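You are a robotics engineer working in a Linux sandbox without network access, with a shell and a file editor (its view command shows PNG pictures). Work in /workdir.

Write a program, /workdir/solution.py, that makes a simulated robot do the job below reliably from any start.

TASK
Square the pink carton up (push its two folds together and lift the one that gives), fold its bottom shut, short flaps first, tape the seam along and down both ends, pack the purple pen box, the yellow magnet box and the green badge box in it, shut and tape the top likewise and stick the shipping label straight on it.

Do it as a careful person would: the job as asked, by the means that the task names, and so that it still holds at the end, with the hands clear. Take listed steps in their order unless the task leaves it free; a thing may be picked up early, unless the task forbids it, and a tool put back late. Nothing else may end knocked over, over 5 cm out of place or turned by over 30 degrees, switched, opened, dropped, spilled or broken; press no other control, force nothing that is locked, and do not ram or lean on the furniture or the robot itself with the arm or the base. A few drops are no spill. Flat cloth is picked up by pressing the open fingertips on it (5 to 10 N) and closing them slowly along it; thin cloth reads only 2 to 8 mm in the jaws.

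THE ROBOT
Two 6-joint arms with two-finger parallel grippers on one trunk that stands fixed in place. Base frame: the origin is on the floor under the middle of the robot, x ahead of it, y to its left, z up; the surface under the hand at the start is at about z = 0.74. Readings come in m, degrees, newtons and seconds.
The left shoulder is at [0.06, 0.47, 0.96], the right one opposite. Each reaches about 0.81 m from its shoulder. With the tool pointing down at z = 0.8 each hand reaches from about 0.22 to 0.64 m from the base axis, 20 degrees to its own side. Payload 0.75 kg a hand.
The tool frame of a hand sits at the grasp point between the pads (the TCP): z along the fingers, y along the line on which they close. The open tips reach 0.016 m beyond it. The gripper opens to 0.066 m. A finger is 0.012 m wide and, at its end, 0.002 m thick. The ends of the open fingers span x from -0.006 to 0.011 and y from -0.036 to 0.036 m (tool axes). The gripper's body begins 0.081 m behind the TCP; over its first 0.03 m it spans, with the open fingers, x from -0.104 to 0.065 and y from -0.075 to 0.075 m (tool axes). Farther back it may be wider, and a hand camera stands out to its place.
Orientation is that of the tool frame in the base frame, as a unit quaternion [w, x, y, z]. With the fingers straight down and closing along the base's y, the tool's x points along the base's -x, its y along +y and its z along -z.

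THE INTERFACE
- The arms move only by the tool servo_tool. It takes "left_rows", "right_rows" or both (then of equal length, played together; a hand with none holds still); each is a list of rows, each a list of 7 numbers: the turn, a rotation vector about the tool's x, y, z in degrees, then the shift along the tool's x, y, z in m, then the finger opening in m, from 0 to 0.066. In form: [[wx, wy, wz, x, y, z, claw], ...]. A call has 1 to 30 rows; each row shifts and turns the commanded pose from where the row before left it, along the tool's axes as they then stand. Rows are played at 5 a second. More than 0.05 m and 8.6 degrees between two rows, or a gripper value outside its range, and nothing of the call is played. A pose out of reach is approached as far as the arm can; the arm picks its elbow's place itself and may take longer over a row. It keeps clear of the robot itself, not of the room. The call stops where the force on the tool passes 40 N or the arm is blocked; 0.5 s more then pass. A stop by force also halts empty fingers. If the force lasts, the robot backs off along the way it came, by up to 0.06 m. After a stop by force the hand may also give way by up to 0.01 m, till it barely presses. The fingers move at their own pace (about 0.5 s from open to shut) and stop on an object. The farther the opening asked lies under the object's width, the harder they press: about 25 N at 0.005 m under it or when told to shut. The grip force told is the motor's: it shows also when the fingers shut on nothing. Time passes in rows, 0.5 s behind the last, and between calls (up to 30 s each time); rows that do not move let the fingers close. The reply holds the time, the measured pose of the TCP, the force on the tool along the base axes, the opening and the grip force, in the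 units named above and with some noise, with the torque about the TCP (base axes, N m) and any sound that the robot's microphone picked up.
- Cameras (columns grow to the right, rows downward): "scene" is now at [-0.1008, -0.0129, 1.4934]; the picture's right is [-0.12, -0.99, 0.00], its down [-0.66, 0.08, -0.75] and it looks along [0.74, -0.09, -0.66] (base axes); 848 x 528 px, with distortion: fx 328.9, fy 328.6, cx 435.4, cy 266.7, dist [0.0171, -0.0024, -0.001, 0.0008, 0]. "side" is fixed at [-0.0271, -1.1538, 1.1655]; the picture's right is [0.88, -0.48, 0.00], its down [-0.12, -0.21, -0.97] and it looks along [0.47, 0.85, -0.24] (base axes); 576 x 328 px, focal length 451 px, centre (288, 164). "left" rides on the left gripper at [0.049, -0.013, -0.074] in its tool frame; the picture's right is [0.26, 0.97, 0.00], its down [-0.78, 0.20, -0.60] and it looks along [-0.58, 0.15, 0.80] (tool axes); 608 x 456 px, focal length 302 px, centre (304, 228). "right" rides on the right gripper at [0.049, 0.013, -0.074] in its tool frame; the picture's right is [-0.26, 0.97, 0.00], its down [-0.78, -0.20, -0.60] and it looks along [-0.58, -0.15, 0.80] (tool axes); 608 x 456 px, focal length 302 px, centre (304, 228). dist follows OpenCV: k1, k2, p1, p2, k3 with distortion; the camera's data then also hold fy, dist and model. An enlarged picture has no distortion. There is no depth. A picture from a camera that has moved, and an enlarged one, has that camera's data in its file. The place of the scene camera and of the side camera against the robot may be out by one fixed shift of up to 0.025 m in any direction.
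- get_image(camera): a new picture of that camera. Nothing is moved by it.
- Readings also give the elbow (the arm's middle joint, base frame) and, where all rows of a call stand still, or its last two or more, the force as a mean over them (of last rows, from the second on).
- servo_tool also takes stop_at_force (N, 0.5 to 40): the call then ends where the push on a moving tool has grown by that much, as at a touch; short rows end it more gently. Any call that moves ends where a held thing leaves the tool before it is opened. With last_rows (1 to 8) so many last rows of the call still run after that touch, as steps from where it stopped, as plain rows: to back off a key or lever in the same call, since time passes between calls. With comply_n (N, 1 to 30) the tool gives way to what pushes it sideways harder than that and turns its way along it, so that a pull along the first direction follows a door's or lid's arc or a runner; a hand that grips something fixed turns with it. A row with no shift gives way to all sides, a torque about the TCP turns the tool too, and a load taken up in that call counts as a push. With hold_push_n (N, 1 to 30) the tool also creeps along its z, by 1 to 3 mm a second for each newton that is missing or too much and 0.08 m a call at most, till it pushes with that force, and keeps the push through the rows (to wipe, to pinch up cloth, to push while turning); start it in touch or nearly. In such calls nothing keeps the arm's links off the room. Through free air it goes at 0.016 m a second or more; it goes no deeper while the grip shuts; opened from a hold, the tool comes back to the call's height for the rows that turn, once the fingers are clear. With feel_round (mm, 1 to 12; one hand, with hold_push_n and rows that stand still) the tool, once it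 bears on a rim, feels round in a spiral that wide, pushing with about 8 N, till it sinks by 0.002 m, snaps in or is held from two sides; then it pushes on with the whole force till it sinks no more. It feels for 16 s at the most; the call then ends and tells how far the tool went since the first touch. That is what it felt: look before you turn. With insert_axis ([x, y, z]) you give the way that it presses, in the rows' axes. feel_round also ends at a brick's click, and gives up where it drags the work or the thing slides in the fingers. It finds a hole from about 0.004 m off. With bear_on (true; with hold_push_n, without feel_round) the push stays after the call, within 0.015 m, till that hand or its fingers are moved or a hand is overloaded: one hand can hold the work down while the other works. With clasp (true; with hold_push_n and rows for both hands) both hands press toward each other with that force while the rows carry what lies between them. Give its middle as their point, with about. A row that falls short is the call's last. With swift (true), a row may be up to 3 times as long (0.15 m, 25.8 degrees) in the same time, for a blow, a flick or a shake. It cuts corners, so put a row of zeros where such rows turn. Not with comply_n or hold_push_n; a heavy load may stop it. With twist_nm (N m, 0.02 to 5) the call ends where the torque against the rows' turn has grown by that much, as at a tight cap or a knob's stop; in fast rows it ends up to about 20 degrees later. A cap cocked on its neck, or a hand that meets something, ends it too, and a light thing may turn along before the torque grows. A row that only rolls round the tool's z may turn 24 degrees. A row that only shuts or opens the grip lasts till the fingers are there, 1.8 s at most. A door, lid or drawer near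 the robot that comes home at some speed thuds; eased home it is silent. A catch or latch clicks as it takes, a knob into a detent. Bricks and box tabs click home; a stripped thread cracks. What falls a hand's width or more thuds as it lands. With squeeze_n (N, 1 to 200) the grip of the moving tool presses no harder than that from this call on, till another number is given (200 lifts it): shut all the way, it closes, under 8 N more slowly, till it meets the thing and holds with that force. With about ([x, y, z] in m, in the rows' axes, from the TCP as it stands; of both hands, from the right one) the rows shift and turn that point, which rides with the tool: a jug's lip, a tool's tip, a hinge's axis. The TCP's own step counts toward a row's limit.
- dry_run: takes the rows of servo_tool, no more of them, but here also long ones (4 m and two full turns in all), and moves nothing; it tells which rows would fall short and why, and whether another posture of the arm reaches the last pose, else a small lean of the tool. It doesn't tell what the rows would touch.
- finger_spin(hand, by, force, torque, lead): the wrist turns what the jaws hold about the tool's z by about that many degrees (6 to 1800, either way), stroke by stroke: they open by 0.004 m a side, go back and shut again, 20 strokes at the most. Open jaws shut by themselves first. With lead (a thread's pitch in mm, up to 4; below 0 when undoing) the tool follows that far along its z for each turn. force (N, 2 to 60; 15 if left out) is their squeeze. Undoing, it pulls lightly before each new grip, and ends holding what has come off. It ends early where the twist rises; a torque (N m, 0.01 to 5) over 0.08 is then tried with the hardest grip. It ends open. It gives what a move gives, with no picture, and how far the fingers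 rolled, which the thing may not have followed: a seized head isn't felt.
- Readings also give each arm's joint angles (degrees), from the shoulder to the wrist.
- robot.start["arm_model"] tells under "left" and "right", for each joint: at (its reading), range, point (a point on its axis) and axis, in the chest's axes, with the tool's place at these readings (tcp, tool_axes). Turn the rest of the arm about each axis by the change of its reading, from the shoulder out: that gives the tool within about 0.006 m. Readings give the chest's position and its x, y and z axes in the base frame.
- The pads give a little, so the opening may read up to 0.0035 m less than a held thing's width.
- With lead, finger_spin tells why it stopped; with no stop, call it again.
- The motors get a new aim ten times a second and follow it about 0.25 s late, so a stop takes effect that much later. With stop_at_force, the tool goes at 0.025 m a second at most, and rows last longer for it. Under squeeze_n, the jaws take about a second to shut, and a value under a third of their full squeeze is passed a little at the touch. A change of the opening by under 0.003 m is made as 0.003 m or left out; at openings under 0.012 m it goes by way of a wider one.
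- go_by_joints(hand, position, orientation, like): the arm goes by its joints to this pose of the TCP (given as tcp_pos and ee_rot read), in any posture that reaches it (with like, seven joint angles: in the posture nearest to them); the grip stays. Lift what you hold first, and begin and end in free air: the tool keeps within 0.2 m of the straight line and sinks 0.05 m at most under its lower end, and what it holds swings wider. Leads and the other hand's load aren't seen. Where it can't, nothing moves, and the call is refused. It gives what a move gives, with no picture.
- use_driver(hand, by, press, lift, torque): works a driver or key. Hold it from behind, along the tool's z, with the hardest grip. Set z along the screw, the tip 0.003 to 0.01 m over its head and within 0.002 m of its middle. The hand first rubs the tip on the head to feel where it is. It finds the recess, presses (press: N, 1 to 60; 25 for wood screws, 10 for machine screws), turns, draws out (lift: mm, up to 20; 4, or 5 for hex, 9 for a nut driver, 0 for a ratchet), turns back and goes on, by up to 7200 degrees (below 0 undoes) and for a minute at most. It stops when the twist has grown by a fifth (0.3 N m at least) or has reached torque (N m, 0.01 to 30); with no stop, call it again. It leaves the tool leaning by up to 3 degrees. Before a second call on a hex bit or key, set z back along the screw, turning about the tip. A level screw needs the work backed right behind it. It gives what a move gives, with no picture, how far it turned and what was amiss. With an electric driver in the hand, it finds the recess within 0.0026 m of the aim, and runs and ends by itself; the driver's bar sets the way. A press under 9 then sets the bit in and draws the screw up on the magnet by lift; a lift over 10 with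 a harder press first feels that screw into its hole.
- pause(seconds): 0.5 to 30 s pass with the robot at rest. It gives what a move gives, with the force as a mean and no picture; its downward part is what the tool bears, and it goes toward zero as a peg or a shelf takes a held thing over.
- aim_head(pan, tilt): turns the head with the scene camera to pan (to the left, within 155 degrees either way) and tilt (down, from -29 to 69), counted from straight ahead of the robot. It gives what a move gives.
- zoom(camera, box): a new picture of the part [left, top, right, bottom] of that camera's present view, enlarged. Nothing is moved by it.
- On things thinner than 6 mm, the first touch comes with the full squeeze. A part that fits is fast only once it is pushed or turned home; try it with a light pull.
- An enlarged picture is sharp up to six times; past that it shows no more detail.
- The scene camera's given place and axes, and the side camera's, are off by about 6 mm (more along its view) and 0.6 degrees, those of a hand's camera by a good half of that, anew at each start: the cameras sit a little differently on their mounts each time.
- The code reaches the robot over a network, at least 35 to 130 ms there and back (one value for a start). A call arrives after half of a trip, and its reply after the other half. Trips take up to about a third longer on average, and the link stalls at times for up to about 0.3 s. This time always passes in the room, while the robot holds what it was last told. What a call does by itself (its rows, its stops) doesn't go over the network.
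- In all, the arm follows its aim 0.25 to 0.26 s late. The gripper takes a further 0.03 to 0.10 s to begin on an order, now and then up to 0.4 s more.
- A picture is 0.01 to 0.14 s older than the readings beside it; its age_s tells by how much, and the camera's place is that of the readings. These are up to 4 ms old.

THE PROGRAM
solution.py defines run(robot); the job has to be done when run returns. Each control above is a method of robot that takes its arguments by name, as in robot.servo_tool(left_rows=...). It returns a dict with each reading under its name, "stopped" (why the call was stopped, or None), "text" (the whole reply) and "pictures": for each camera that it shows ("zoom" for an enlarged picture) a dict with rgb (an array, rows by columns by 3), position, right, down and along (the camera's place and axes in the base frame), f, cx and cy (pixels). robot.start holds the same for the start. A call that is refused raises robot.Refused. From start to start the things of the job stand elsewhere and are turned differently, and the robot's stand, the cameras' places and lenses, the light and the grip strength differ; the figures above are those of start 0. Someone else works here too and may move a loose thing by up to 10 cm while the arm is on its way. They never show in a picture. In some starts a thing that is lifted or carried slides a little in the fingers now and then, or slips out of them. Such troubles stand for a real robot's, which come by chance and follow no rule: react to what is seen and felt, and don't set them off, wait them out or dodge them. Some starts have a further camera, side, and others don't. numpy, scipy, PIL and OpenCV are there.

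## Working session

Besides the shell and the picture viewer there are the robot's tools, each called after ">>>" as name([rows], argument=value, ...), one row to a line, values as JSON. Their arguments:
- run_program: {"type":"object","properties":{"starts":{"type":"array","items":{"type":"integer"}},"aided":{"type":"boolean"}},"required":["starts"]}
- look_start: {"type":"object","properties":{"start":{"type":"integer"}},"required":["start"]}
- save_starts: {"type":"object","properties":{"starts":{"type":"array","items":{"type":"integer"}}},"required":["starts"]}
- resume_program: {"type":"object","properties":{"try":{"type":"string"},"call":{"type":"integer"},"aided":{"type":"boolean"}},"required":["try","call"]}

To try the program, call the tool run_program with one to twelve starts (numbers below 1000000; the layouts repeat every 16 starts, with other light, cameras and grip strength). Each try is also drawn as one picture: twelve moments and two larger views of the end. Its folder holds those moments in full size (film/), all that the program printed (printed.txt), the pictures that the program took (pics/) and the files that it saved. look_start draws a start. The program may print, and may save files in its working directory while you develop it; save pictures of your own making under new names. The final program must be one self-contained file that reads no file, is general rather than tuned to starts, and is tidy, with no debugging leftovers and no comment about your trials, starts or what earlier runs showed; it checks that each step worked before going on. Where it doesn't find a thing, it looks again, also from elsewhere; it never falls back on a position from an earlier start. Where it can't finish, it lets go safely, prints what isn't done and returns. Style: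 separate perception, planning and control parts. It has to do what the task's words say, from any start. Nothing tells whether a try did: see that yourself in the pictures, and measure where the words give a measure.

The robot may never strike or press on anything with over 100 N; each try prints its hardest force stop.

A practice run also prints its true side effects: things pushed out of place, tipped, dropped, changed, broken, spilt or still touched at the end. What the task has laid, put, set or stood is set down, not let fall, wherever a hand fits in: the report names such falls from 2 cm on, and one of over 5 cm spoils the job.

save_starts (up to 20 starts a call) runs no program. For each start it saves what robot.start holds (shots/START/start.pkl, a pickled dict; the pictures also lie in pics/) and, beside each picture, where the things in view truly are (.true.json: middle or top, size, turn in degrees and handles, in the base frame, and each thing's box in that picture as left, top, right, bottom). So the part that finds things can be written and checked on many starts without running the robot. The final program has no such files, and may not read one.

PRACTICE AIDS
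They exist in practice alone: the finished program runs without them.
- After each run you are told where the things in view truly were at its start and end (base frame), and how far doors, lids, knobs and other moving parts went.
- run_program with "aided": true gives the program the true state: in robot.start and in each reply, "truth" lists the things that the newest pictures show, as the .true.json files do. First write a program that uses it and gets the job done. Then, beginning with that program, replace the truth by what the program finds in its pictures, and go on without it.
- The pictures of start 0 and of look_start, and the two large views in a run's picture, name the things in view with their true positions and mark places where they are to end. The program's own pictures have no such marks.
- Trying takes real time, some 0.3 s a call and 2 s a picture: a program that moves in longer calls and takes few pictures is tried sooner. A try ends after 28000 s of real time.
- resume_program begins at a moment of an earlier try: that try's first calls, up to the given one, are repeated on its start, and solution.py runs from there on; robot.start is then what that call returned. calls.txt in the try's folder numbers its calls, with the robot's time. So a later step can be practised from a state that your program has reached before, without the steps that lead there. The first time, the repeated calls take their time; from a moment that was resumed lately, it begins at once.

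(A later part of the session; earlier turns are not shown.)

```bash
cd /workdir; cat dev/job.py
```

```text
from vision import *

# ------------------------------------------------------- control of the job

HOME = {hand: Way(np.array([0.33, 0.47 * s, 1.09]), leaning(X, 12), OPEN, np.zeros(3)) for hand, s in HANDS.items()}


def see(*tags): pass  # dev
def part(plans, first, last=None):
    return {hand: ways[first:last] for hand, ways in plans.items()}


class Hands(Arms):
    """The moves that every step uses."""

    def enter(self, **ways):
        """Bring hands through free air to the first of their ways, in the posture that suits them all."""
        for hand, w in ways.items():
            posture, room = best_posture(hand, w)
            if room < 5: print('   room', hand, round(room))  # dev
            require(posture is not None, f'the {hand} arm does not reach its work')
            self.jump(hand, w[0].p, w[0].R, posture)
        self.move(**{hand: w[0] for hand, w in ways.items()})
        self.settle(*ways)

    def home(self, *hands):
        for hand in hands:
            self[hand].contact, self[hand].load = Z * TIP, []
            self.jump(hand, HOME[hand].p, HOME[hand].R, [0, 0, 90, 0, 70, 0])

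    def bear(self, *hands):
        """Shift the hands' ways along their push to where they meet the work, so that the push is as planned."""
        arms = [self[hand] for hand in hands]
        before = arms[0].way.p
        for _ in range(3):
            past = np.clip(np.mean([arm.miss @ unit(arm.way.push) for arm in arms]), -0.012, 0.012)
            print('   bear', hands, round(past * 1000))  # dev
            if abs(past) < 0.002:
                break
            self.move(**{arm.hand: Way(arm.way.p + unit(arm.way.push) * past) for arm in arms}, speed=0.05)
        return arms[0].way.p - before

    def withdraw(self, hand):
        """From wherever it is: let go, draw back and up, and go home."""
        arm = self[hand]
        arm.contact, arm.load = Z * TIP, []
        for back in (0.04, 0.02, 0):
            try:
                arm.replan()
                if arm.p[2] < 1.05:
                    self.fingers(hand, min(OPEN, arm.gap + 0.016))
                    self.move(**{hand: plan_retreat(hand, arm.q, back)}, speed=0.1)
                return self.home(hand)
            except Trouble as trouble:
                print(f'While the {hand} hand drew back: {trouble}')


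class TapeGun:
    """Takes the tape gun in the right hand, runs it over the carton and lays it back."""

    POSTURE = [-11, 10, 105, -170, -60, -10]

    def __init__(self, hands, eyes):
        self.hands, self.eyes, self.arm = hands, eyes, hands['right']
        self.place = self.look()
        self.hold = self.track = None
        self.taken = False

    def look(self, *near):
        roller, axes = self.eyes.find('tape gun', find_lying_gun, *near)
        return Place(roller, heading(axes[:, 0]))

    @property
    def held(self):
        return self.hold is not None and 0.015 < self.arm.gap < 0.03

    def take(self, carton):
        hands, near = self.hands, (self.place.at(-0.13, 0.03), 0.15)
        lying = self.look(*near)
        if not self.taken and not lying.near(self.place, 0.035, 15):
            self.place = lying
        down, up = plan_gun_lift(lying)
        hands.jump('right', down[0].p, down[0].R, self.POSTURE)
        require(self.look(*near).near(lying, 0.008, 3), 'the tape gun has moved')
        hands.move(right=down[:2])
        hands.settle('right')
        hands.move(right=down[2], speed=0.05)
        hands.fingers('right', SHUT)
        see('gun gripped', 'right')  # dev
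        self.hold, self.track, self.taken = FRESH_HOLD, carton, True
        require(self.held, 'the fingers have missed the tape gun')
        hands.move(right=up[:-1], speed=0.1, turn=25, rest=0)
        self.arm.contact, self.arm.load = self.hold.roller, [(self.hold.roller + self.hold.axes @ GUN_MASS, -Z * GUN_WEIGHT)]
        hands.move(right=up[-1:] + plan_gun_approach(carton, self.hold))

    def sight(self):
        """See how the gun sits in the fingers."""
        arm = self.arm
        self.hold = self.eyes.find('tape gun in the hand', lambda view: find_held_gun(view, self.hold, arm.p, arm.R, arm.way.push), arm.p - Z * 0.06, 0.16)
        arm.contact = self.hold.roller

    def roll(self, *stances, **how):
        """Take the gun through stances along its track; gives what was heard."""
        self.hands.sounds = ''
        self.hands.move(right=[plan_tape(self.track, self.hold, *stance) for stance in stances], **{'speed': 0.035, **how})
        see('gun rolled', self, stances[-1])  # dev
        return self.hands.sounds

    def shift_track(self, by):
        self.track = self.track._replace(middle=self.track.middle + by)

    def up_far_end(self):
        """Begin the strip low on the far end, and take it up and round the edge; it tears if it spans far."""
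        for _ in range(4):
            self.roll((0.162, -0.047, -15), speed=0.08)
            self.sight()
            self.roll((0.162, -0.047, -15))
            self.hands.settle('right')
            if 'rip' in self.roll((0.136, -0.049, -15, -3.3), (0.136, -0.047, -15, -3.5), (0.136, -0.022, -14, -3.7, -1.5), speed=0.03):
                break
            self.roll((0.162, -0.02, -15))
            self.shift_track(-self.track.u * 0.008)
        else:
            raise Trouble('the tape does not take on the far end')
        self.roll((0.136, -0.003, -13, -3.7, -1.5), speed=0.03)
        self.roll((0.136, 0.012, -10, -2.5, -1.5), speed=0.03)
        for _ in range(3):
            heard = self.roll((0.134, 0.03, -5, -1, -0.5), (0.114, 0.028, 5, -0.5), (0.106, 0.014, 12, -0.5, 1), (0.106, 0.012, 15, -0.5, 6), speed=0.03)
            require('snap' not in heard, 'the tape has torn at the far edge')
            if self.arm.miss[2] > -0.01:
                return
            self.shift_track(-self.track.u * 0.01)
        raise Trouble('the roller does not find the top')

    def along_top(self, *stretches):
        for u, tilt in stretches:
            self.shift_track(self.hands.bear('right'))
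            self.sight()
            require('snap' not in self.roll((u, 0.012, tilt, 0, 6)), 'the tape has torn')

    def down_near_end(self):
        """Feel for the near edge, roll down the end and tip the blade onto the tape."""
        self.shift_track(self.hands.bear('right'))
        for u in np.arange(-0.11, -0.2, -0.012).round(3).tolist():
            self.roll((u, 0.012, 55, 0, 6))
            if self.arm.miss[2] < -0.006:
                break
        else:
            raise Trouble('the roller does not find the near edge')
        self.shift_track(self.track.u * (u + 0.127))
        self.roll((-0.137, -0.032, 56))
        self.hands.move(left=Way(push=self.hands['left'].way.push - self.track.u * 2.5))
        for _ in range(6):
            if 'rip' in self.roll((-0.136, -0.032, 56, 3, 1), rest=2):
                break
            self.shift_track(unit(self.arm.way.push) * 0.005)
        else:
            raise Trouble('the tape does not take on the near end')
        heard = self.roll((-0.136, -0.061, 58, 4.2, 1.5), speed=0.03)
        for tilt in (48, 43, 38, 33, 28):
            if 'snap' not in heard:
                heard = self.roll((-0.136, -0.059, tilt, 3), turn=12)

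    def put_back(self):
        """From anywhere on its track; the left hand leaves the carton once the gun is clear of it."""
        hands = self.hands
        down, up = plan_gun_lift(self.place)
        if self.arm.load:
            clear, back = plan_gun_return(self.track, self.hold, self.arm.tip)
            hands.move(right=clear, speed=0.08)
            hands.withdraw('left')
            hands.move(right=back + up[-1:])
            hands.move(right=up[-2], speed=0.05)
            self.arm.contact, self.arm.load = Z * TIP, []
            hands.move(right=up[-3::-1], speed=0.1, turn=25, rest=0)
        hands.move(right=down[2]._replace(grip=SHUT, push=-Z * 2), speed=0.1, turn=25)
        see('gun laid', 'right')  # dev
        self.hold = None
        hands.fingers('right', 0.05)
        hands.move(right=down[1::-1], speed=0.1)
        hands.home('right')

    def is_in_place(self):
        self.taken = self.taken and not self.look(self.place.at(-0.13, 0.03), 0.15).near(self.place, 0.03, 12)
        return not self.taken

    def fetch(self):
        raise Trouble('the tape gun is out of its place')


class Job:
    """The steps of the job. Each looks at how things stand, acts, and looks again."""

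    def __init__(self, robot):
        self.hands = Hands(robot)
        self.eyes = Eyes(self.hands)

    def steps(self):
        return [('look round', self.survey), ('make room', self.clear_table), ('square the carton up', self.stand_up),
                ('shut and tape its bottom', self.seal), ('turn it over', self.turn_over),
                *((f'pack the {name} box', partial(self.pack, name)) for name in BOXES),
                ('shut and tape its top', self.seal), ('stick the label on', self.stick_label)]

    def achieve(self, check, act, trouble, tries=4):
        """Act till the check finds that it has worked."""
        for _ in range(tries):
            if check():
                return
            try:
                act()
            except Trouble as setback:
                print(f'Setback: {setback}')
                see('setback')  # dev
                self.withdraw()
        require(check(), trouble)

    def withdraw(self):
        for hand in ('right', 'left'):
            self.hands.withdraw(hand)

    # ---- getting ready

    def survey(self):
        eyes = self.eyes
        self.hands.home(*HANDS)
        eyes.balance()
        self.achieve(lambda: eyes.correction.any(), self.calibrate, 'the fingertips are not to be seen', 2)
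        self.front = max(0.4, eyes.find("table's edge", find_table_edge) + 0.095)
        self.label = eyes.find('label', find_fed_label)
        self.gun = TapeGun(self.hands, eyes)
        print('   front', self.front, 'label', self.label, 'gun', self.gun.place)  # dev

    def calibrate(self):
        """Show the fingertips to the head's camera, and learn how the camera and the joints truly stand."""
        hands, sightings = self.hands, []
        for hand in HANDS:
            hands.fingers(hand, SHUT)
            for way in plan_showing(hand, self.eyes.overview['position']):
                hands.jump(hand, way.p, way.R, best_posture(hand, [way])[0])
                sightings += self.eyes.sighting(hand)
            hands.home(hand)
        found = calibration(sightings)
        require(found is not None, 'the sightings of the fingertips do not agree')
        self.eyes.correction, offsets = found
        for hand, offset in offsets.items():
            hands[hand].offset = offset
            hands[hand].read(hands[hand].reading)
            hands[hand].replan()
        print('   calibration', len(sightings), self.eyes.correction, offsets)  # dev

    def obstacles(self, name):
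        feeder = Place(self.label.at(0.012), self.label.yaw, (0.145, 0.12))
        return [box for other, box in self.boxes.items() if other != name] + [feeder]

    def pick(self, name, pitch, others, then=()):
        """Take a box in the left hand; gives the box's frame, and the hand's pitch and roll on it."""
        hands = self.hands
        box, pitch, roll = choose_box_grip(self.boxes[name], others, pitch)
        hands.enter(left=[plan_box_grip(box, pitch, roll, above, OPEN) for above in (0.09, 0, 0.09)] + list(then))
        hands.move(left=plan_box_grip(box, pitch, roll, 0.06))
        hands.settle('left')
        seen = self.eyes.find(f'{name} box', lambda view: find_box(view, name), box.middle, 0.16)
        print('   box', name, box, 'again', np.round((seen.middle - box.middle) * 1000), round(wrap(seen.yaw - box.yaw, 90)), pitch, roll)  # dev
        require(seen.near(box, 0.012, 10, 90), f'the {name} box has moved')
        hands.move(left=plan_box_grip(box, pitch, roll, -0.002), speed=0.07)
        hands.fingers('left', SHUT, 12)
        see('box gripped', 'left')  # dev
        require(hands['left'].gap > box.size[1] - 0.008, f'the fingers have missed the {name} box')
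        return box, pitch, roll

    def set_down(self, spot, pitch, roll, height):
        """Lift the box in the left hand to a height, and put it on the table."""
        hands = self.hands
        hands.shift('left', Z * (spot.middle[2] + height - hands['left'].tip[2]))
        hands.move(left=[plan_box_grip(spot, pitch, roll, above) for above in (height, 0.012)], turn=60)
        hands.move(left=plan_box_grip(spot, pitch, roll, -0.003), speed=0.04)
        hands.fingers('left', OPEN)
        hands.shift('left', Z * 0.09)
        hands.home('left')

    def clear_table(self):
        """Move the boxes out of the left hand's way."""
        def in_the_way():
            return [name for name, box in self.boxes.items() if outline(box)[:, 1].min() < 0.21]

        def is_clear():
            self.boxes = self.eyes.boxes(BOXES)
            return not in_the_way()

        def park():
            name = max(in_the_way(), key=lambda name: self.boxes[name].middle[1])
            box, pitch, roll = self.pick(name, 0, self.obstacles(name))
            self.set_down(plan_parking(box, self.obstacles(name)), pitch, roll, 0.055)

        self.achieve(is_clear, park, 'the boxes are in the way', 9)

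    # ---- squaring up

    def drag(self, flat, goal):
        hands, plans = self.hands, {hand: plan_drag(flat, goal, hand) for hand in HANDS}
        hands.enter(**plans)
        hands.move(**part(plans, 1, 3))
        hands.move(**part(plans, 3, -2), speed=0.06, turn=15)
        hands.move(**part(plans, -2))
        hands.home(*HANDS)

    def pop(self, flat):
        """Push the two folds together, the right one upward, and rock the fingers till that fold gives."""
        hands, u = self.hands, flat.u
        fold = flat.at(-(LENGTH + CARD) / 2, 0, 0.004)
        span = u * (LENGTH + WIDTH + CARD) + Z * 0.005

        def beside(off, above, left_push=(0, 0, 0), right_push=(0, 0, 0)):
            return {'left': plan_fold(flat, 'left', fold - u * off + Z * above, 10, left_push),
                    'right': plan_fold(flat, 'right', fold + span + u * off + Z * above, 10, right_push)}

        def press(tilt, force, more):
            hands.move(left=plan_fold(flat, 'left', fold, 23.6 + tilt + more, u * force - Z * 5),
                       right=plan_fold(flat, 'right', fold + rot(flat.a, -tilt) @ span, 17.4 - tilt + more, rot(flat.a, -tilt) @ u * -force),
                       speed=0.06, turn=15)
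            see('pressed', flat, (tilt, force, more))  # dev
            return np.linalg.norm(hands['right'].tip - hands['left'].tip)

        hands.enter(left=[plan_fold(flat, 'left', fold - u * 0.02 + Z * z, lean) for z, lean in ((0.09, 20), (0, 10), (0, 47))],
                    right=[beside(0.02, z)['right'] for z in (0.09, 0)])
        hands.move(**beside(0.018, 0.015))
        hands.settle(*HANDS)
< truncated lines 328-341 >
...(**part(plans, 1), speed=0.08)
        self.hands.move(left=left, right=right, speed=0.04)

    def open_out(self, flat, first):
        """Lift the fold till the tube is square, and on beyond, so that it springs back no further than square."""
        hands, u = self.hands, flat.u
        fold, slide = flat.at(-(LENGTH + CARD) / 2, 0, 0.004), np.clip(flat.middle[1] + 0.17, 0, 0.08)
        for angle in (angle for angle in (45, 60, 75, 92) if angle > first):
            share = min(1, (angle - first) / (80 - first))
            hands.move(left=plan_fold(flat, 'left', fold + u * slide * share, 38 + 9 * share, u * 5 - Z * 1.5),
                       right=plan_corner(flat, fold + u * slide * share, angle, -u * 3 - Z * angle / 30), speed=0.08, rest=0)
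        fold = fold + u * ((hands['left'].tip - fold) @ u)
        hands.move(right=plan_corner(flat, fold, 94, -u * 2 - Z * 7), speed=0.06)
        see('square', 'left', 'right')  # dev
        hands.move(left=[lifted(hands['left'].way, by) for by in (-u * 0.04, -u * 0.12 + Z * 0.2)])
        hands.move(right=plan_corner(flat, fold, 106, -u - Z * 9), speed=0.05)
        hands.move(right=[plan_corner(flat, fold + u * 0.01, angle, -Z * 8) for angle in (120, 130, 138)], speed=0.06)
        see('overbent', 'right')  # dev
        hands.call('pause', seconds=4)
        hands.move(right=[lifted(plan_corner(flat, fold, angle, 0), (u + Z) * off)
                          for angle, off in ((130, 0.01), (115, 0.02), (100, 0.03), (85, 0.05))], speed=0.1)
        hands.home(*HANDS)

    def square(self):
        goal = Place(np.array([self.front, -0.11, TABLE]), -90)

        def is_square():
            _, self.tube, self.opening = self.eyes.find('carton', find_tube)
            print('   tube', self.tube, self.opening)  # dev
            return self.opening > 72

        def push_and_lift():
            self.clear_table()
            flat = Place(np.r_[self.tube.at(-WIDTH / 2 * cosd(self.opening))[:2], TABLE], self.tube.yaw)
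            if self.opening < 12 and not flat.near(goal, 0.018, 5):
                return self.drag(flat, goal)
            for hand in HANDS:
                self.hands[hand].contact = fold_contact(hand)
            if self.opening < 12:
                self.pop(flat)
            else:
                self.take_corner(flat, self.opening)
            self.open_out(flat, max(25, self.opening))

        self.achieve(is_square, push_and_lift, 'the carton does not stay square', 10)

    def stand_up(self):
        """Square the carton, and stand it on its top flaps."""
        hands, goal = self.hands, self.side_place(ON_FLAPS)
        self.carton, self.flaps = None, {'left': 0, 'right': 0, 'near': 0, 'far': 0}

        def stands():
            self.carton = self.carton and self.eyes.find('carton', lambda view: find_standing(view, goal, self.flaps))
            return bool(self.carton)

        def swing():
            self.square()
            ways = plan_stand_up(self.tube, goal)
            hands.enter(left=ways)
            hands.move(left=ways[1])
            hands.settle('left')
            hands.move(left=ways[2], speed=0.08)
            hands.fingers('left', SHUT, 15)
            see('flap pinched', 'left')  # dev
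            require(hands['left'].gap > 0.0015, 'the fingers have missed the flap')
            self.carton = goal
            hands.move(left=ways[3:8], speed=0.1, turn=30)
            hands.move(left=ways[8], speed=0.03)
            see('stood', 'left')  # dev
            hands.fingers('left', 0.04)
            hands.move(left=ways[9:], speed=0.1)
            hands.home('left')

        self.achieve(stands, swing, 'the carton does not stand')

    # ---- shutting and taping

    def look(self, **flaps):
        """Find the carton and its flaps, which are thought to stand at the given angles."""
        self.carton, self.flaps = self.eyes.carton(self.carton, {**self.flaps, **flaps})
        return self.carton

    def side_place(self, height):
        return Place(np.array([self.front + 0.01, -0.055, height]), -72)

    def bring(self, goal, spread=False):
        """Pinch both long flaps, draw the carton to goal and, if asked, bend those flaps outward."""
        hands, spreading = self.hands, [spread]

        def carry():
            plans = {hand: plan_carry(self.carton, goal, hand, float(np.clip(-self.flaps[hand], -10, 35)), spreading[0]) for hand in HANDS}
            take, draw, bend, leave = ({hand: plans[hand][k] for hand in HANDS} for k in range(4))
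            hands.enter(**{hand: sum(plans[hand], []) for hand in HANDS})
            hands.move(**take, speed=0.08)
            hands.move(**{hand: Way(grip=SHUT) for hand in HANDS}, rest=5, options={'squeeze_n': 12})
            see('flaps pinched', 'left', 'right')  # dev
            require(all(hands[hand].gap > 0.0015 for hand in HANDS), 'the fingers have missed a flap')
            hands.move(**draw, speed=0.08, turn=25)
            self.carton = goal
            hands.move(**{hand: Way(grip=0.03) for hand in HANDS}, options={'squeeze_n': 200})
            if spreading[0]:
                hands.move(**bend, speed=0.06, rest=8)
                self.flaps.update(left=-15, right=-15)
                spreading[0] = False
            hands.move(**leave, speed=0.08)
            hands.home(*HANDS)

        self.achieve(lambda: self.look().near(goal, 0.02, 7) and not spreading[0], carry, 'the carton cannot be drawn into place')

    def shut_short_flaps(self):
        """Fold both well past shut and hold them there, so that they spring back no further than shut."""
        hands, empty = self.hands, self.carton.middle[2] > UPRIGHT
        self.bring(self.side_place(self.carton.middle[2]), empty or max(self.flaps['left'], self.flaps['right']) > -4)
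        ways = {'left': plan_short_flap(self.carton, 'left', 148 if empty else 138), 'right': plan_short_flap(self.carton, 'right', 148)}
        hands.enter(**{hand: [lifted(w[0], Z * 0.04)] + w for hand, w in ways.items()})
        hands.move(**ways, speed=0.06, turn=30)
        see('short flaps', 'left', 'right')  # dev
        hands.call('pause', seconds=25)
        hands.move(**{hand: [lifted(w[5], Z * 0.005), lifted(w[4], Z * 0.02), lifted(w[4], Z * 0.11)] for hand, w in ways.items()}, speed=0.08)
        hands.home(*HANDS)
        self.look(near=85, far=85)
        require(min(self.flaps['near'], self.flaps['far']) > 55, 'a short flap has stayed open')

    def shut_long_flaps(self):
        """One after the other; in the end the left hand holds both down."""
        hands, carton, empty = self.hands, self.carton, self.carton.middle[2] > UPRIGHT
        plans = {'left': plan_back_stop(carton) if empty else plan_wedge(carton), 'right': plan_first_flap(carton)}
        hands.enter(right=plans['right'], left=plans['left'] + ([] if empty else plan_climb(carton)) + plan_second_flap(carton) + plan_straddle(carton))
        hands.move(**part(plans, 1, 3), speed=0.06)
        hands.move(**part(plans, 3), speed=0.06)
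        see('first flap', 'left', 'right')  # dev
        require(np.linalg.norm(hands['right'].miss) < 0.025, 'the right flap has jammed')
        carton, held = self.look(right=90), hands['right'].way
        hands.move(left=plans['left'][1] if empty else plan_climb(carton))
        hands.move(left=plan_second_flap(carton), right=[held._replace(push=held.push + carton.a * brace) for brace in (0, 1.5, 3.5, 2, 0)], speed=0.05)
        see('second flap', 'left', 'right')  # dev
        require(np.linalg.norm(hands['left'].miss) < 0.025, 'the left flap has jammed')
        hands.call('pause', seconds=5)
        straddle = plan_straddle(self.look(left=90))
        hands.move(left=straddle[:-2], speed=0.1)
        hands.settle('left')
        hands.move(left=straddle[-2:], speed=0.05)
        hands.move(right=[lifted(held, Z * 0.01), lifted(held, Z * 0.1 - carton.a * 0.06)])
        hands.home('right')
        see('straddle', 'left')  # dev
        self.look()
        require(min(self.flaps['left'], self.flaps['right']) > 65, 'a long flap has sprung open')

    def tape(self):
        hands, gun, carton = self.hands, self.gun, self.carton
        try:
            gun.take(carton)
            gun.up_far_end()
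            gun.along_top((0.04, 25))
            beside = plan_side_hold(carton)
            hands.move(left=beside[:-1], speed=0.12)
            hands.move(left=beside[-1], speed=0.05)
            gun.along_top((-0.03, 38), (-0.09, 54))
            gun.down_near_end()
        finally:
            if gun.held:
                gun.put_back()

    def seal(self):
        """Shut the flaps that point up, the short ones first, and tape the seam."""
        def is_sealed():
            self.achieve(self.gun.is_in_place, self.gun.fetch, 'the tape gun cannot be put back')
            carton = self.look()
            if min(self.flaps['left'], self.flaps['right']) < 75:
                return False
            view = self.eyes.view(carton.middle, 0.18)
            print('   tape', measure_seam(view, carton), measure_leg(view, carton, -1))  # dev
            return measure_seam(view, carton) > 0.95 and measure_leg(view, carton, -1) > 0.034 and far_leg(carton) > 0.034

        def far_leg(carton):
            self.hands.enter(right=plan_far_look(carton))
            view = self.eyes.hand_view('right')
            self.hands.home('right')
            print('   far leg', measure_leg(view, carton, 1))  # dev
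            return measure_leg(view, carton, 1)

        def shut_and_tape():
            if max(self.flaps['left'], self.flaps['right']) < 25:
                self.shut_short_flaps()
                see('mark', 'short')  # dev
                self.bring(Place(np.array([self.front, -0.105, self.carton.middle[2]]), -23))
                see('mark', 'work')  # dev
            self.shut_long_flaps()
            see('mark', 'long')  # dev
            self.tape()

        self.achieve(is_sealed, shut_and_tape, 'the seam is not taped', 5)

    # ---- packing and labelling

    def turn_over(self):
        hands, goal = self.hands, Place(np.array([self.front - 0.015, 0, UPRIGHT]), -20)

        def clasp_and_turn():
            self.clear_table()
            carton = self.look()
            plans = {hand: plan_turn_over(carton, goal, hand) for hand in HANDS}
            hands.enter(**plans)
            hands.move(**part(plans, 1, 2))
            hands.settle(*HANDS)
            hands.move(**part(plans, 2, 3), speed=0.04)
            hands.bear(*HANDS)
            see('clasped', 'left', 'right')  # dev
            hands.move(**part(plans, 3, -3), speed=0.08, turn=30)
            hands.move(**part(plans, -3, -2), speed=0.03)
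            see('turned', 'left', 'right')  # dev
            hands.move(**part(plans, -2), speed=0.1)
            hands.home(*HANDS)

        self.achieve(lambda: not self.eyes.find('carton', shows_taped_top), clasp_and_turn, 'the carton cannot be turned over', 3)
        self.carton, self.flaps = goal, dict.fromkeys(self.flaps, 0)
        self.bring(goal._replace(middle=goal.middle + Y * 0.015), True)

    def pack(self, name):
        hands = self.hands

        def is_packed():
            carton = self.look()
            self.boxes[name] = self.eyes.find(f'{name} box', lambda view: find_packed(view, carton, name))
            return self.boxes[name] is True

        def put_in():
            carton, size = self.carton, self.boxes[name].size
            ways = [plan_packing(carton, name, size, above) for above in (0.21, 0.11, 0.07, 0.02)]
            box, pitch, roll = self.pick(name, PACKING[name][2], self.obstacles(name) + [carton], ways)
            width = hands['left'].gap
            try:
                hands.move(left=[plan_box_grip(box, pitch, roll, 0.21)] + ways[:2], turn=50)
                hands.settle('left')
                hands.move(left=ways[2:] + [plan_packing(carton, name, size, -0.002, 1.5)], speed=0.06)
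                see('box in', 'left')  # dev
                require(hands['left'].miss[2] < 0.012, f'the {name} box does not go down')
            except Trouble:
                if hands['left'].gap > width - 0.008:
                    self.set_down(box, pitch, roll, 0.21)
                raise
            hands.fingers('left', min(OPEN, width + 0.014))
            hands.move(left=ways[::-1], speed=0.1)
            hands.home('left')

        self.achieve(is_packed, put_in, f'the {name} box is not in the carton', 6)
        del self.boxes[name]

    def stick_label(self):
        hands = self.hands

        def is_stuck():
            top = self.look().middle[2] + LID
            view = self.eyes.view(self.carton.middle, 0.18)
            self.stuck = find_label(view, view.masks['pink'], top)
            print('   label on carton', self.stuck, self.carton)  # dev
            return self.stuck is not None

        def press(spot, *us):
            for u in us:
                hands.move(right=[plan_smoothing(spot, u, *step) for step in ((0.018,), (0, 6), (0, 6))], speed=0.06)
                if u != 0:
                    hands.move(right=plan_smoothing(spot, u, 0.018), rest=0)

        def peel_and_lay():
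            label = self.eyes.find('label', find_fed_label, self.label.at(0.012), 0.13)
            (take, peel), lay, spot = plan_peeling(label), plan_laying(self.carton), label_spot(self.carton)
            hands.enter(left=take + peel + lay)
            hands.move(left=take[1])
            hands.settle('left')
            hands.move(left=take[2], speed=0.04)
            hands.fingers('left', SHUT)
            see('label pinched', 'left')  # dev
            hands.move(left=peel, speed=0.05)
            require(find_fed_label(self.eyes.view(label.at(0.012), 0.13)) is None, 'the label has stayed on its feeder')
            hands.move(left=lay[:2])
            hands.settle('left')
            see('label over', 'left')  # dev
            hands.move(left=lay[2:5], speed=0.03)
            hands.enter(right=[plan_smoothing(spot, 0.04, 0.08), plan_smoothing(spot, -0.04, 0)])
            press(spot, 0.04, 0)
            hands.move(left=lay[5], rest=3)
            hands.move(left=lay[6], speed=0.04)
            hands.move(left=lay[7])
            hands.home('left')
            hands.move(right=plan_smoothing(spot, 0, 0.018), rest=0)
            press(spot, -0.04)
            hands.move(right=plan_smoothing(spot, -0.04, 0.1))
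            hands.home('right')

        self.achieve(is_stuck, peel_and_lay, 'the label is not on the carton', 3)
        require(abs(wrap(self.stuck.yaw - self.carton.yaw, 180)) < 6, 'the label is askew')


def run(robot):
    job = Job(robot)
    steps = job.steps()
    for k, (_, step) in enumerate(steps):
        try:
            step()
        except Trouble as trouble:
            job.withdraw()
            print(f'Stopped: {trouble}. Not done: ' + '; '.join(name for name, _ in steps[k:]) + '.')
            return
    print('The carton is packed, taped and labelled.')
```

```bash
cd /workdir; sed -n 325,345p dev/job.py; cat dev/core.py
```

```text
                    right=[beside(0.02, z)['right'] for z in (0.09, 0)])
        hands.move(**beside(0.018, 0.015))
        hands.settle(*HANDS)
        hands.move(**beside(0.018, 0, -Z * 3, -Z), speed=0.05)
        hands.move(**beside(0, 0, u * 6 - Z * 3, -u * 6), speed=0.04)
        shut = press(10, 6, -12)
        rocking = [(force, more * sign) for force, sign in ((9, 1), (10.5, -1), (12, 1)) for more in range(-9, 10, 3)]
        require(any(press(12, force, more) < shut - 0.011 for force, more in rocking), 'the fold does not give')

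    def take_corner(self, flat, angle):
        """Put the hands to a tube that is partly open."""
        fold = flat.at(-(LENGTH + CARD) / 2, 0, 0.004)
        left, right = plan_fold(flat, 'left', fold, 38), plan_corner(flat, fold, angle, np.zeros(3))
        plans = {hand: [lifted(way, Z * above - flat.u * HANDS[hand] * 0.025) for above in (0.09, 0)]
                 for hand, way in (('left', left), ('right', right))}
        self.hands.enter(**plans)
        self.hands.move(**part(plans, 1), speed=0.08)
        self.hands.move(left=left, right=right, speed=0.04)

    def open_out(self, flat, first):
        """Lift the fold till the tube is square, and on beyond, so that it springs back no further than square."""
from collections import namedtuple
from functools import partial

import cv2
import numpy as np
from scipy.spatial.transform import Rotation

X, Y, Z = np.eye(3)
HANDS = {'left': 1, 'right': -1}
OPEN, SHUT, TIP = 0.066, 0.0, 0.016


class Trouble(Exception):
    """A step did not work."""


def require(condition, trouble):
    if not condition:
        raise Trouble(trouble)


# ---------------------------------------------------------------- geometry

def unit(v):
    v = np.asarray(v, float)
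    return v / np.linalg.norm(v)


def rot(axis, degrees):
    x, y, z = unit(axis)
    k = np.array([[0, -z, y], [z, 0, -x], [-y, x, 0]])
    a = np.radians(degrees)
    return np.eye(3) + np.sin(a) * k + (1 - np.cos(a)) * k @ k


def sind(a):
    return np.sin(np.radians(a))


def cosd(a):
    return np.cos(np.radians(a))


def wrap(a, period=360):
    return (a + period / 2) % period - period / 2


def heading(v):
    return np.degrees(np.arctan2(v[1], v[0]))


def along(degrees):
    return np.array([cosd(degrees), sind(degrees), 0])


def rotvec(R):
    return Rotation.from_matrix(R).as_rotvec(degrees=True)


def turned(v):
    return Rotation.from_rotvec(v, degrees=True).as_matrix()


def angle_between(A, B):
    return np.linalg.norm(rotvec(A.T @ B))


def slerp(A, B, t):
    return A @ turned(rotvec(A.T @ B) * t)


def frame(z, x=None, y=None):
    """Tool axes with the fingers along z, and x or y as near to the given direction as may be."""
    z = unit(z)
    x = np.cross(y, z) if x is None else np.asarray(x, float)
    x = unit(x - z * (x @ z))
    return np.column_stack([x, np.cross(z, x), z])


def leaning(direction, lean):
    """Tool axes with the fingers lean degrees from straight down toward direction, the hand's camera below."""
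    return frame(direction * sind(lean) - Z * cosd(lean), x=-direction * cosd(lean) - Z * sind(lean))


# -------------------------------------------------------------- kinematics

UPPER_ARM, FOREARM, WRIST, ELBOW_BEND = 0.3059, 0.300, 0.1997, 11.27
JOINT_RANGE = np.array([[-175, 175], [-104, 70], [25, 178], [-175, 175], [-105, 126], [-175, 175]], float)
JOINT_STIFFNESS = np.array([45, 250, 230, 35, 70, 35])     # N m per radian
JOINT_LAG = np.array([0.25, 0.5, 0.45, 0.25, 0.25, 0.25])  # degrees by which friction holds a joint back
LINK_WEIGHTS = (7.5, 4.0, 1.8)                             # N at the elbow, the wrist and the TCP


def shoulder(hand):
    return np.array([0.06, 0.47 * HANDS[hand], 0.96])


def chain(hand, q):
    """The joints' axes, a point on each, and the pose of the TCP."""
    s, base = HANDS[hand], shoulder(hand)
    waist = rot(Z, -s * q[0])
    elbow = base + waist @ rot(Y, q[1] + ELBOW_BEND) @ Z * UPPER_ARM
    arm = waist @ rot(Y, q[1] + q[2])
    wrist = elbow + arm @ Z * FOREARM
    rolled = arm @ rot(Z, -s * q[3])
    R = rolled @ rot(Y, q[4]) @ rot(Z, -s * q[5])
    axes = np.array([-s * Z, waist @ Y, waist @ Y, -s * arm @ Z, rolled @ Y, -s * R @ Z])
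    return axes, np.array([base, base, elbow, wrist, wrist, wrist]), wrist + R @ Z * WRIST, R


def forward(hand, q):
    return chain(hand, q)[2:]


def inverse(hand, p, R, near):
    """The joint angles for a pose, with the wrist turned most like in near; None if it is out of reach."""
    s = HANDS[hand]
    w = p - R @ Z * WRIST - shoulder(hand)
    d = np.linalg.norm(w)
    if not 0.05 < d < UPPER_ARM + FOREARM:
        return None
    upper = np.degrees(np.arccos((UPPER_ARM ** 2 + d * d - FOREARM ** 2) / (2 * UPPER_ARM * d)))
    lower = np.degrees(np.arccos((FOREARM ** 2 + d * d - UPPER_ARM ** 2) / (2 * FOREARM * d)))
    slope = np.degrees(np.arccos(w[2] / d))
    arm = [-s * heading(w), slope - upper - ELBOW_BEND, upper + lower + ELBOW_BEND]
    M = (rot(Z, heading(w)) @ rot(Y, slope + lower)).T @ R
    bend, first, last = np.degrees(np.arccos(np.clip(M[2, 2], -1, 1))), heading(M[:, 2]), heading([-M[2, 0], M[2, 1]])
    options = [np.array(arm + [wrap(-s * (first + flip)), sign * bend, wrap(-s * (last + flip))])
               for flip, sign in ((0, 1), (180, -1))]
    return min(options, key=lambda q: np.abs(q - near)[3:].sum())


def joint_room(q):
    """Degrees left to the nearest end of a joint's range."""
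    return -90.0 if q is None else np.minimum(q - JOINT_RANGE[:, 0], JOINT_RANGE[:, 1] - q).min()


def give(hand, q, loads):
    """Degrees by which the joints yield to the arm's weight and to loads: (point in the tool's axes, force)."""
    axes, points, p, R = chain(hand, q)
    forces = [(at, -weight * Z, joints) for at, weight, joints in zip((points[2], points[3], p), LINK_WEIGHTS, (2, 3, 6))]
    forces += [(p + R @ at, force, 6) for at, force in loads]
    torque = sum((axes * np.cross(at - points, force)).sum(1) * (np.arange(6) < joints) for at, force, joints in forces)
    return np.degrees(torque / JOINT_STIFFNESS)


# ------------------------------------------------------------- arm control

Way = namedtuple('Way', 'p R grip push', defaults=(None, None, None, None))
Way.__doc__ = """Where the TCP is to be, the opening, and the force to be put on what it touches; None keeps a value."""


class Arm:
    """What one arm has been told, and how its soft joints are allowed for."""

    def __init__(self, hand, reading):
        self.hand, self.offset = hand, np.zeros(6)
        self.read(reading)
        self.grip = OPEN
        self.contact = Z * TIP
        self.load = []
        self.restart()

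    def read(self, reading):
        """The joints truly stand by their offsets away from what they read."""
        self.reading = reading
        self.q = np.array(reading[self.hand + '_joint angles'])[[0, 1, 3, 4, 5, 6]] + self.offset
        self.p, self.R = forward(self.hand, self.q)
        self.gap = reading[self.hand + '_finger_gap']
        self.force = np.array(reading.get(self.hand + '_mean force', reading[self.hand + '_force']))

    def restart(self):
        """Take the pose that is read for the commanded one, as the robot does at the start and after a stop."""
        w, x, y, z = self.reading[self.hand + '_ee_rot']
        self.aim = self.accepted = (np.array(self.reading[self.hand + '_tcp_pos']), Rotation.from_quat([x, y, z, w]).as_matrix())
        self.replan()

    def replan(self):
        """Let the next move begin where the arm is."""
        self.way = Way(self.p, self.R, self.grip, np.zeros(3))
        self.joints, self.drag, self.trim = self.q, np.zeros(6), np.zeros(6)

    @property
    def tip(self):
        return self.p + self.R @ self.contact

    @property
    def miss(self):
        """How far the tip is from where it was to be."""
        return self.tip - self.way.p - self.way.R @ self.contact

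    def aim_at(self, way):
        """The pose to command so that the arm comes to rest at way."""
        q = inverse(self.hand, way.p, way.R, self.joints)
        require(joint_room(q) >= 0, f'the {self.hand} arm does not reach {np.round(way.p, 3)}')
        self.drag = np.clip(self.drag + (q - self.joints) / 0.4, -1, 1)
        self.joints, self.way = q, way
        wanted = q - give(self.hand, q, self.load + [(self.contact, -way.push)]) + self.drag * JOINT_LAG + self.trim - self.offset
        return forward(self.hand, np.clip(wanted, JOINT_RANGE[:, 0] - [0, 0, 8, 0, 0, 0], JOINT_RANGE[:, 1]))


def filled(way, before):
    return Way(*(old if new is None else new for new, old in zip(Way(*way), before)))


def between(a, b, t):
    return Way(a.p + (b.p - a.p) * t, slerp(a.R, b.R, t), b.grip, a.push + (np.asarray(b.push) - a.push) * t)


class Arms:
    """Moves both arms through poses in the base frame."""

    ROW_TIME, ROWS_A_CALL, ROW_SHIFT, ROW_TURN = 0.2, 30, 0.048, 8.3

    def __init__(self, robot):
        self.robot = robot
        self.arm = {hand: Arm(hand, robot.start) for hand in HANDS}
        self.sounds = ''

    def __getitem__(self, hand):
        return self.arm[hand]

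    def call(self, name, **arguments):
        """Use a control of the robot. No move is meant to end in a stop."""
        try:
            reply = getattr(self.robot, name)(**arguments)
        except self.robot.Refused as refusal:
            for arm in self.arm.values():
                arm.aim = arm.accepted
            raise Trouble(f'the robot refused: {refusal}')
        for arm in self.arm.values():
            if arm.hand + '_tcp_pos' in reply:
                arm.read(reply)
            if reply.get('stopped'):
                arm.restart()
            arm.accepted = arm.aim
        self.sounds += ''.join(line for line in reply['text'].split('\n') if line.startswith('heard'))
        require(not reply.get('stopped'), reply.get('stopped'))
        return reply

    def jump(self, hand, p, R, like):
        """Go by the joints, through free air, to the posture most like the given one."""
        arm = self[hand]
        posture = inverse(hand, p, R, np.array(like, float))
        require(posture is not None, f'the {hand} arm does not reach {np.round(p, 3)}')
        arm.joints, arm.trim, arm.drag = posture, np.zeros(6), np.sign(posture - arm.q)
        arm.aim = arm.aim_at(Way(p, R, arm.grip, np.zeros(3)))
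        x, y, z, w = Rotation.from_matrix(arm.aim[1]).as_quat().tolist()
        self.call('go_by_joints', hand=hand, position=arm.aim[0].tolist(), orientation=[w, x, y, z], like=np.insert(posture, 2, 0).tolist())

    def move(self, speed=0.15, turn=38, rest=1, options=None, **ways):
        """Take each named hand through its list of ways, both in step."""
        ways = {hand: w if isinstance(w, list) else [w] for hand, w in ways.items()}
        aims = {hand: [] for hand in ways}
        for k in range(max(map(len, ways.values()))):
            legs = {hand: (self[hand].way, filled(w[min(k, len(w) - 1)], self[hand].way)) for hand, w in ways.items()}
            seconds = max(max(np.linalg.norm(b.p - a.p) / speed, angle_between(a.R, b.R) / turn,
                              np.linalg.norm(b.push - a.push) / 10) for a, b in legs.values())
            steps = max(1, int(np.ceil(seconds / self.ROW_TIME - 1e-6)))
            for i in range(1, steps + 1):
                for hand, (a, b) in legs.items():
                    aims[hand].append((*self[hand].aim_at(between(a, b, i / steps)), b.grip))
        self.play({hand: a + a[-1:] * rest for hand, a in aims.items()}, options or {})

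    def play(self, aims, options):
        rows = {hand: [] for hand in aims}
        for targets in zip(*aims.values()):
            pairs = [(self[hand], target) for hand, target in zip(aims, targets)]
            parts = int(np.ceil(max(max(np.linalg.norm(p - arm.aim[0]) / self.ROW_SHIFT,
                                        angle_between(arm.aim[1], R) / self.ROW_TURN, 1) for arm, (p, R, _) in pairs)))
            for arm, (p, R, grip) in pairs:
                (p0, R0), step = arm.aim, rotvec(arm.aim[1].T @ R) / parts
                rows[arm.hand] += [[*step.tolist(), *((R0 @ turned(step * i)).T @ (p - p0) / parts).tolist(), float(grip)]
                                   for i in range(parts)]
                arm.aim, arm.grip = (p, R), grip
        for first in range(0, len(next(iter(rows.values()))), self.ROWS_A_CALL):
            batch = {hand + '_rows': r[first:first + self.ROWS_A_CALL] for hand, r in rows.items()}
            self.call('servo_tool', **batch, **options)

    def settle(self, *hands):
        """In free air: take up what is left between the wanted and the read pose."""
        for hand in hands:
            self[hand].trim += np.clip(self[hand].joints - self[hand].q, -3, 3) * 0.8
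        self.move(**{hand: Way() for hand in hands})

    def shift(self, hand, by, **how):
        self.move(**{hand: Way(self[hand].way.p + by)}, **how)

    def fingers(self, hand, opening, squeeze=200):
        self.move(**{hand: Way(grip=opening)}, rest=0, options={'squeeze_n': squeeze})
```

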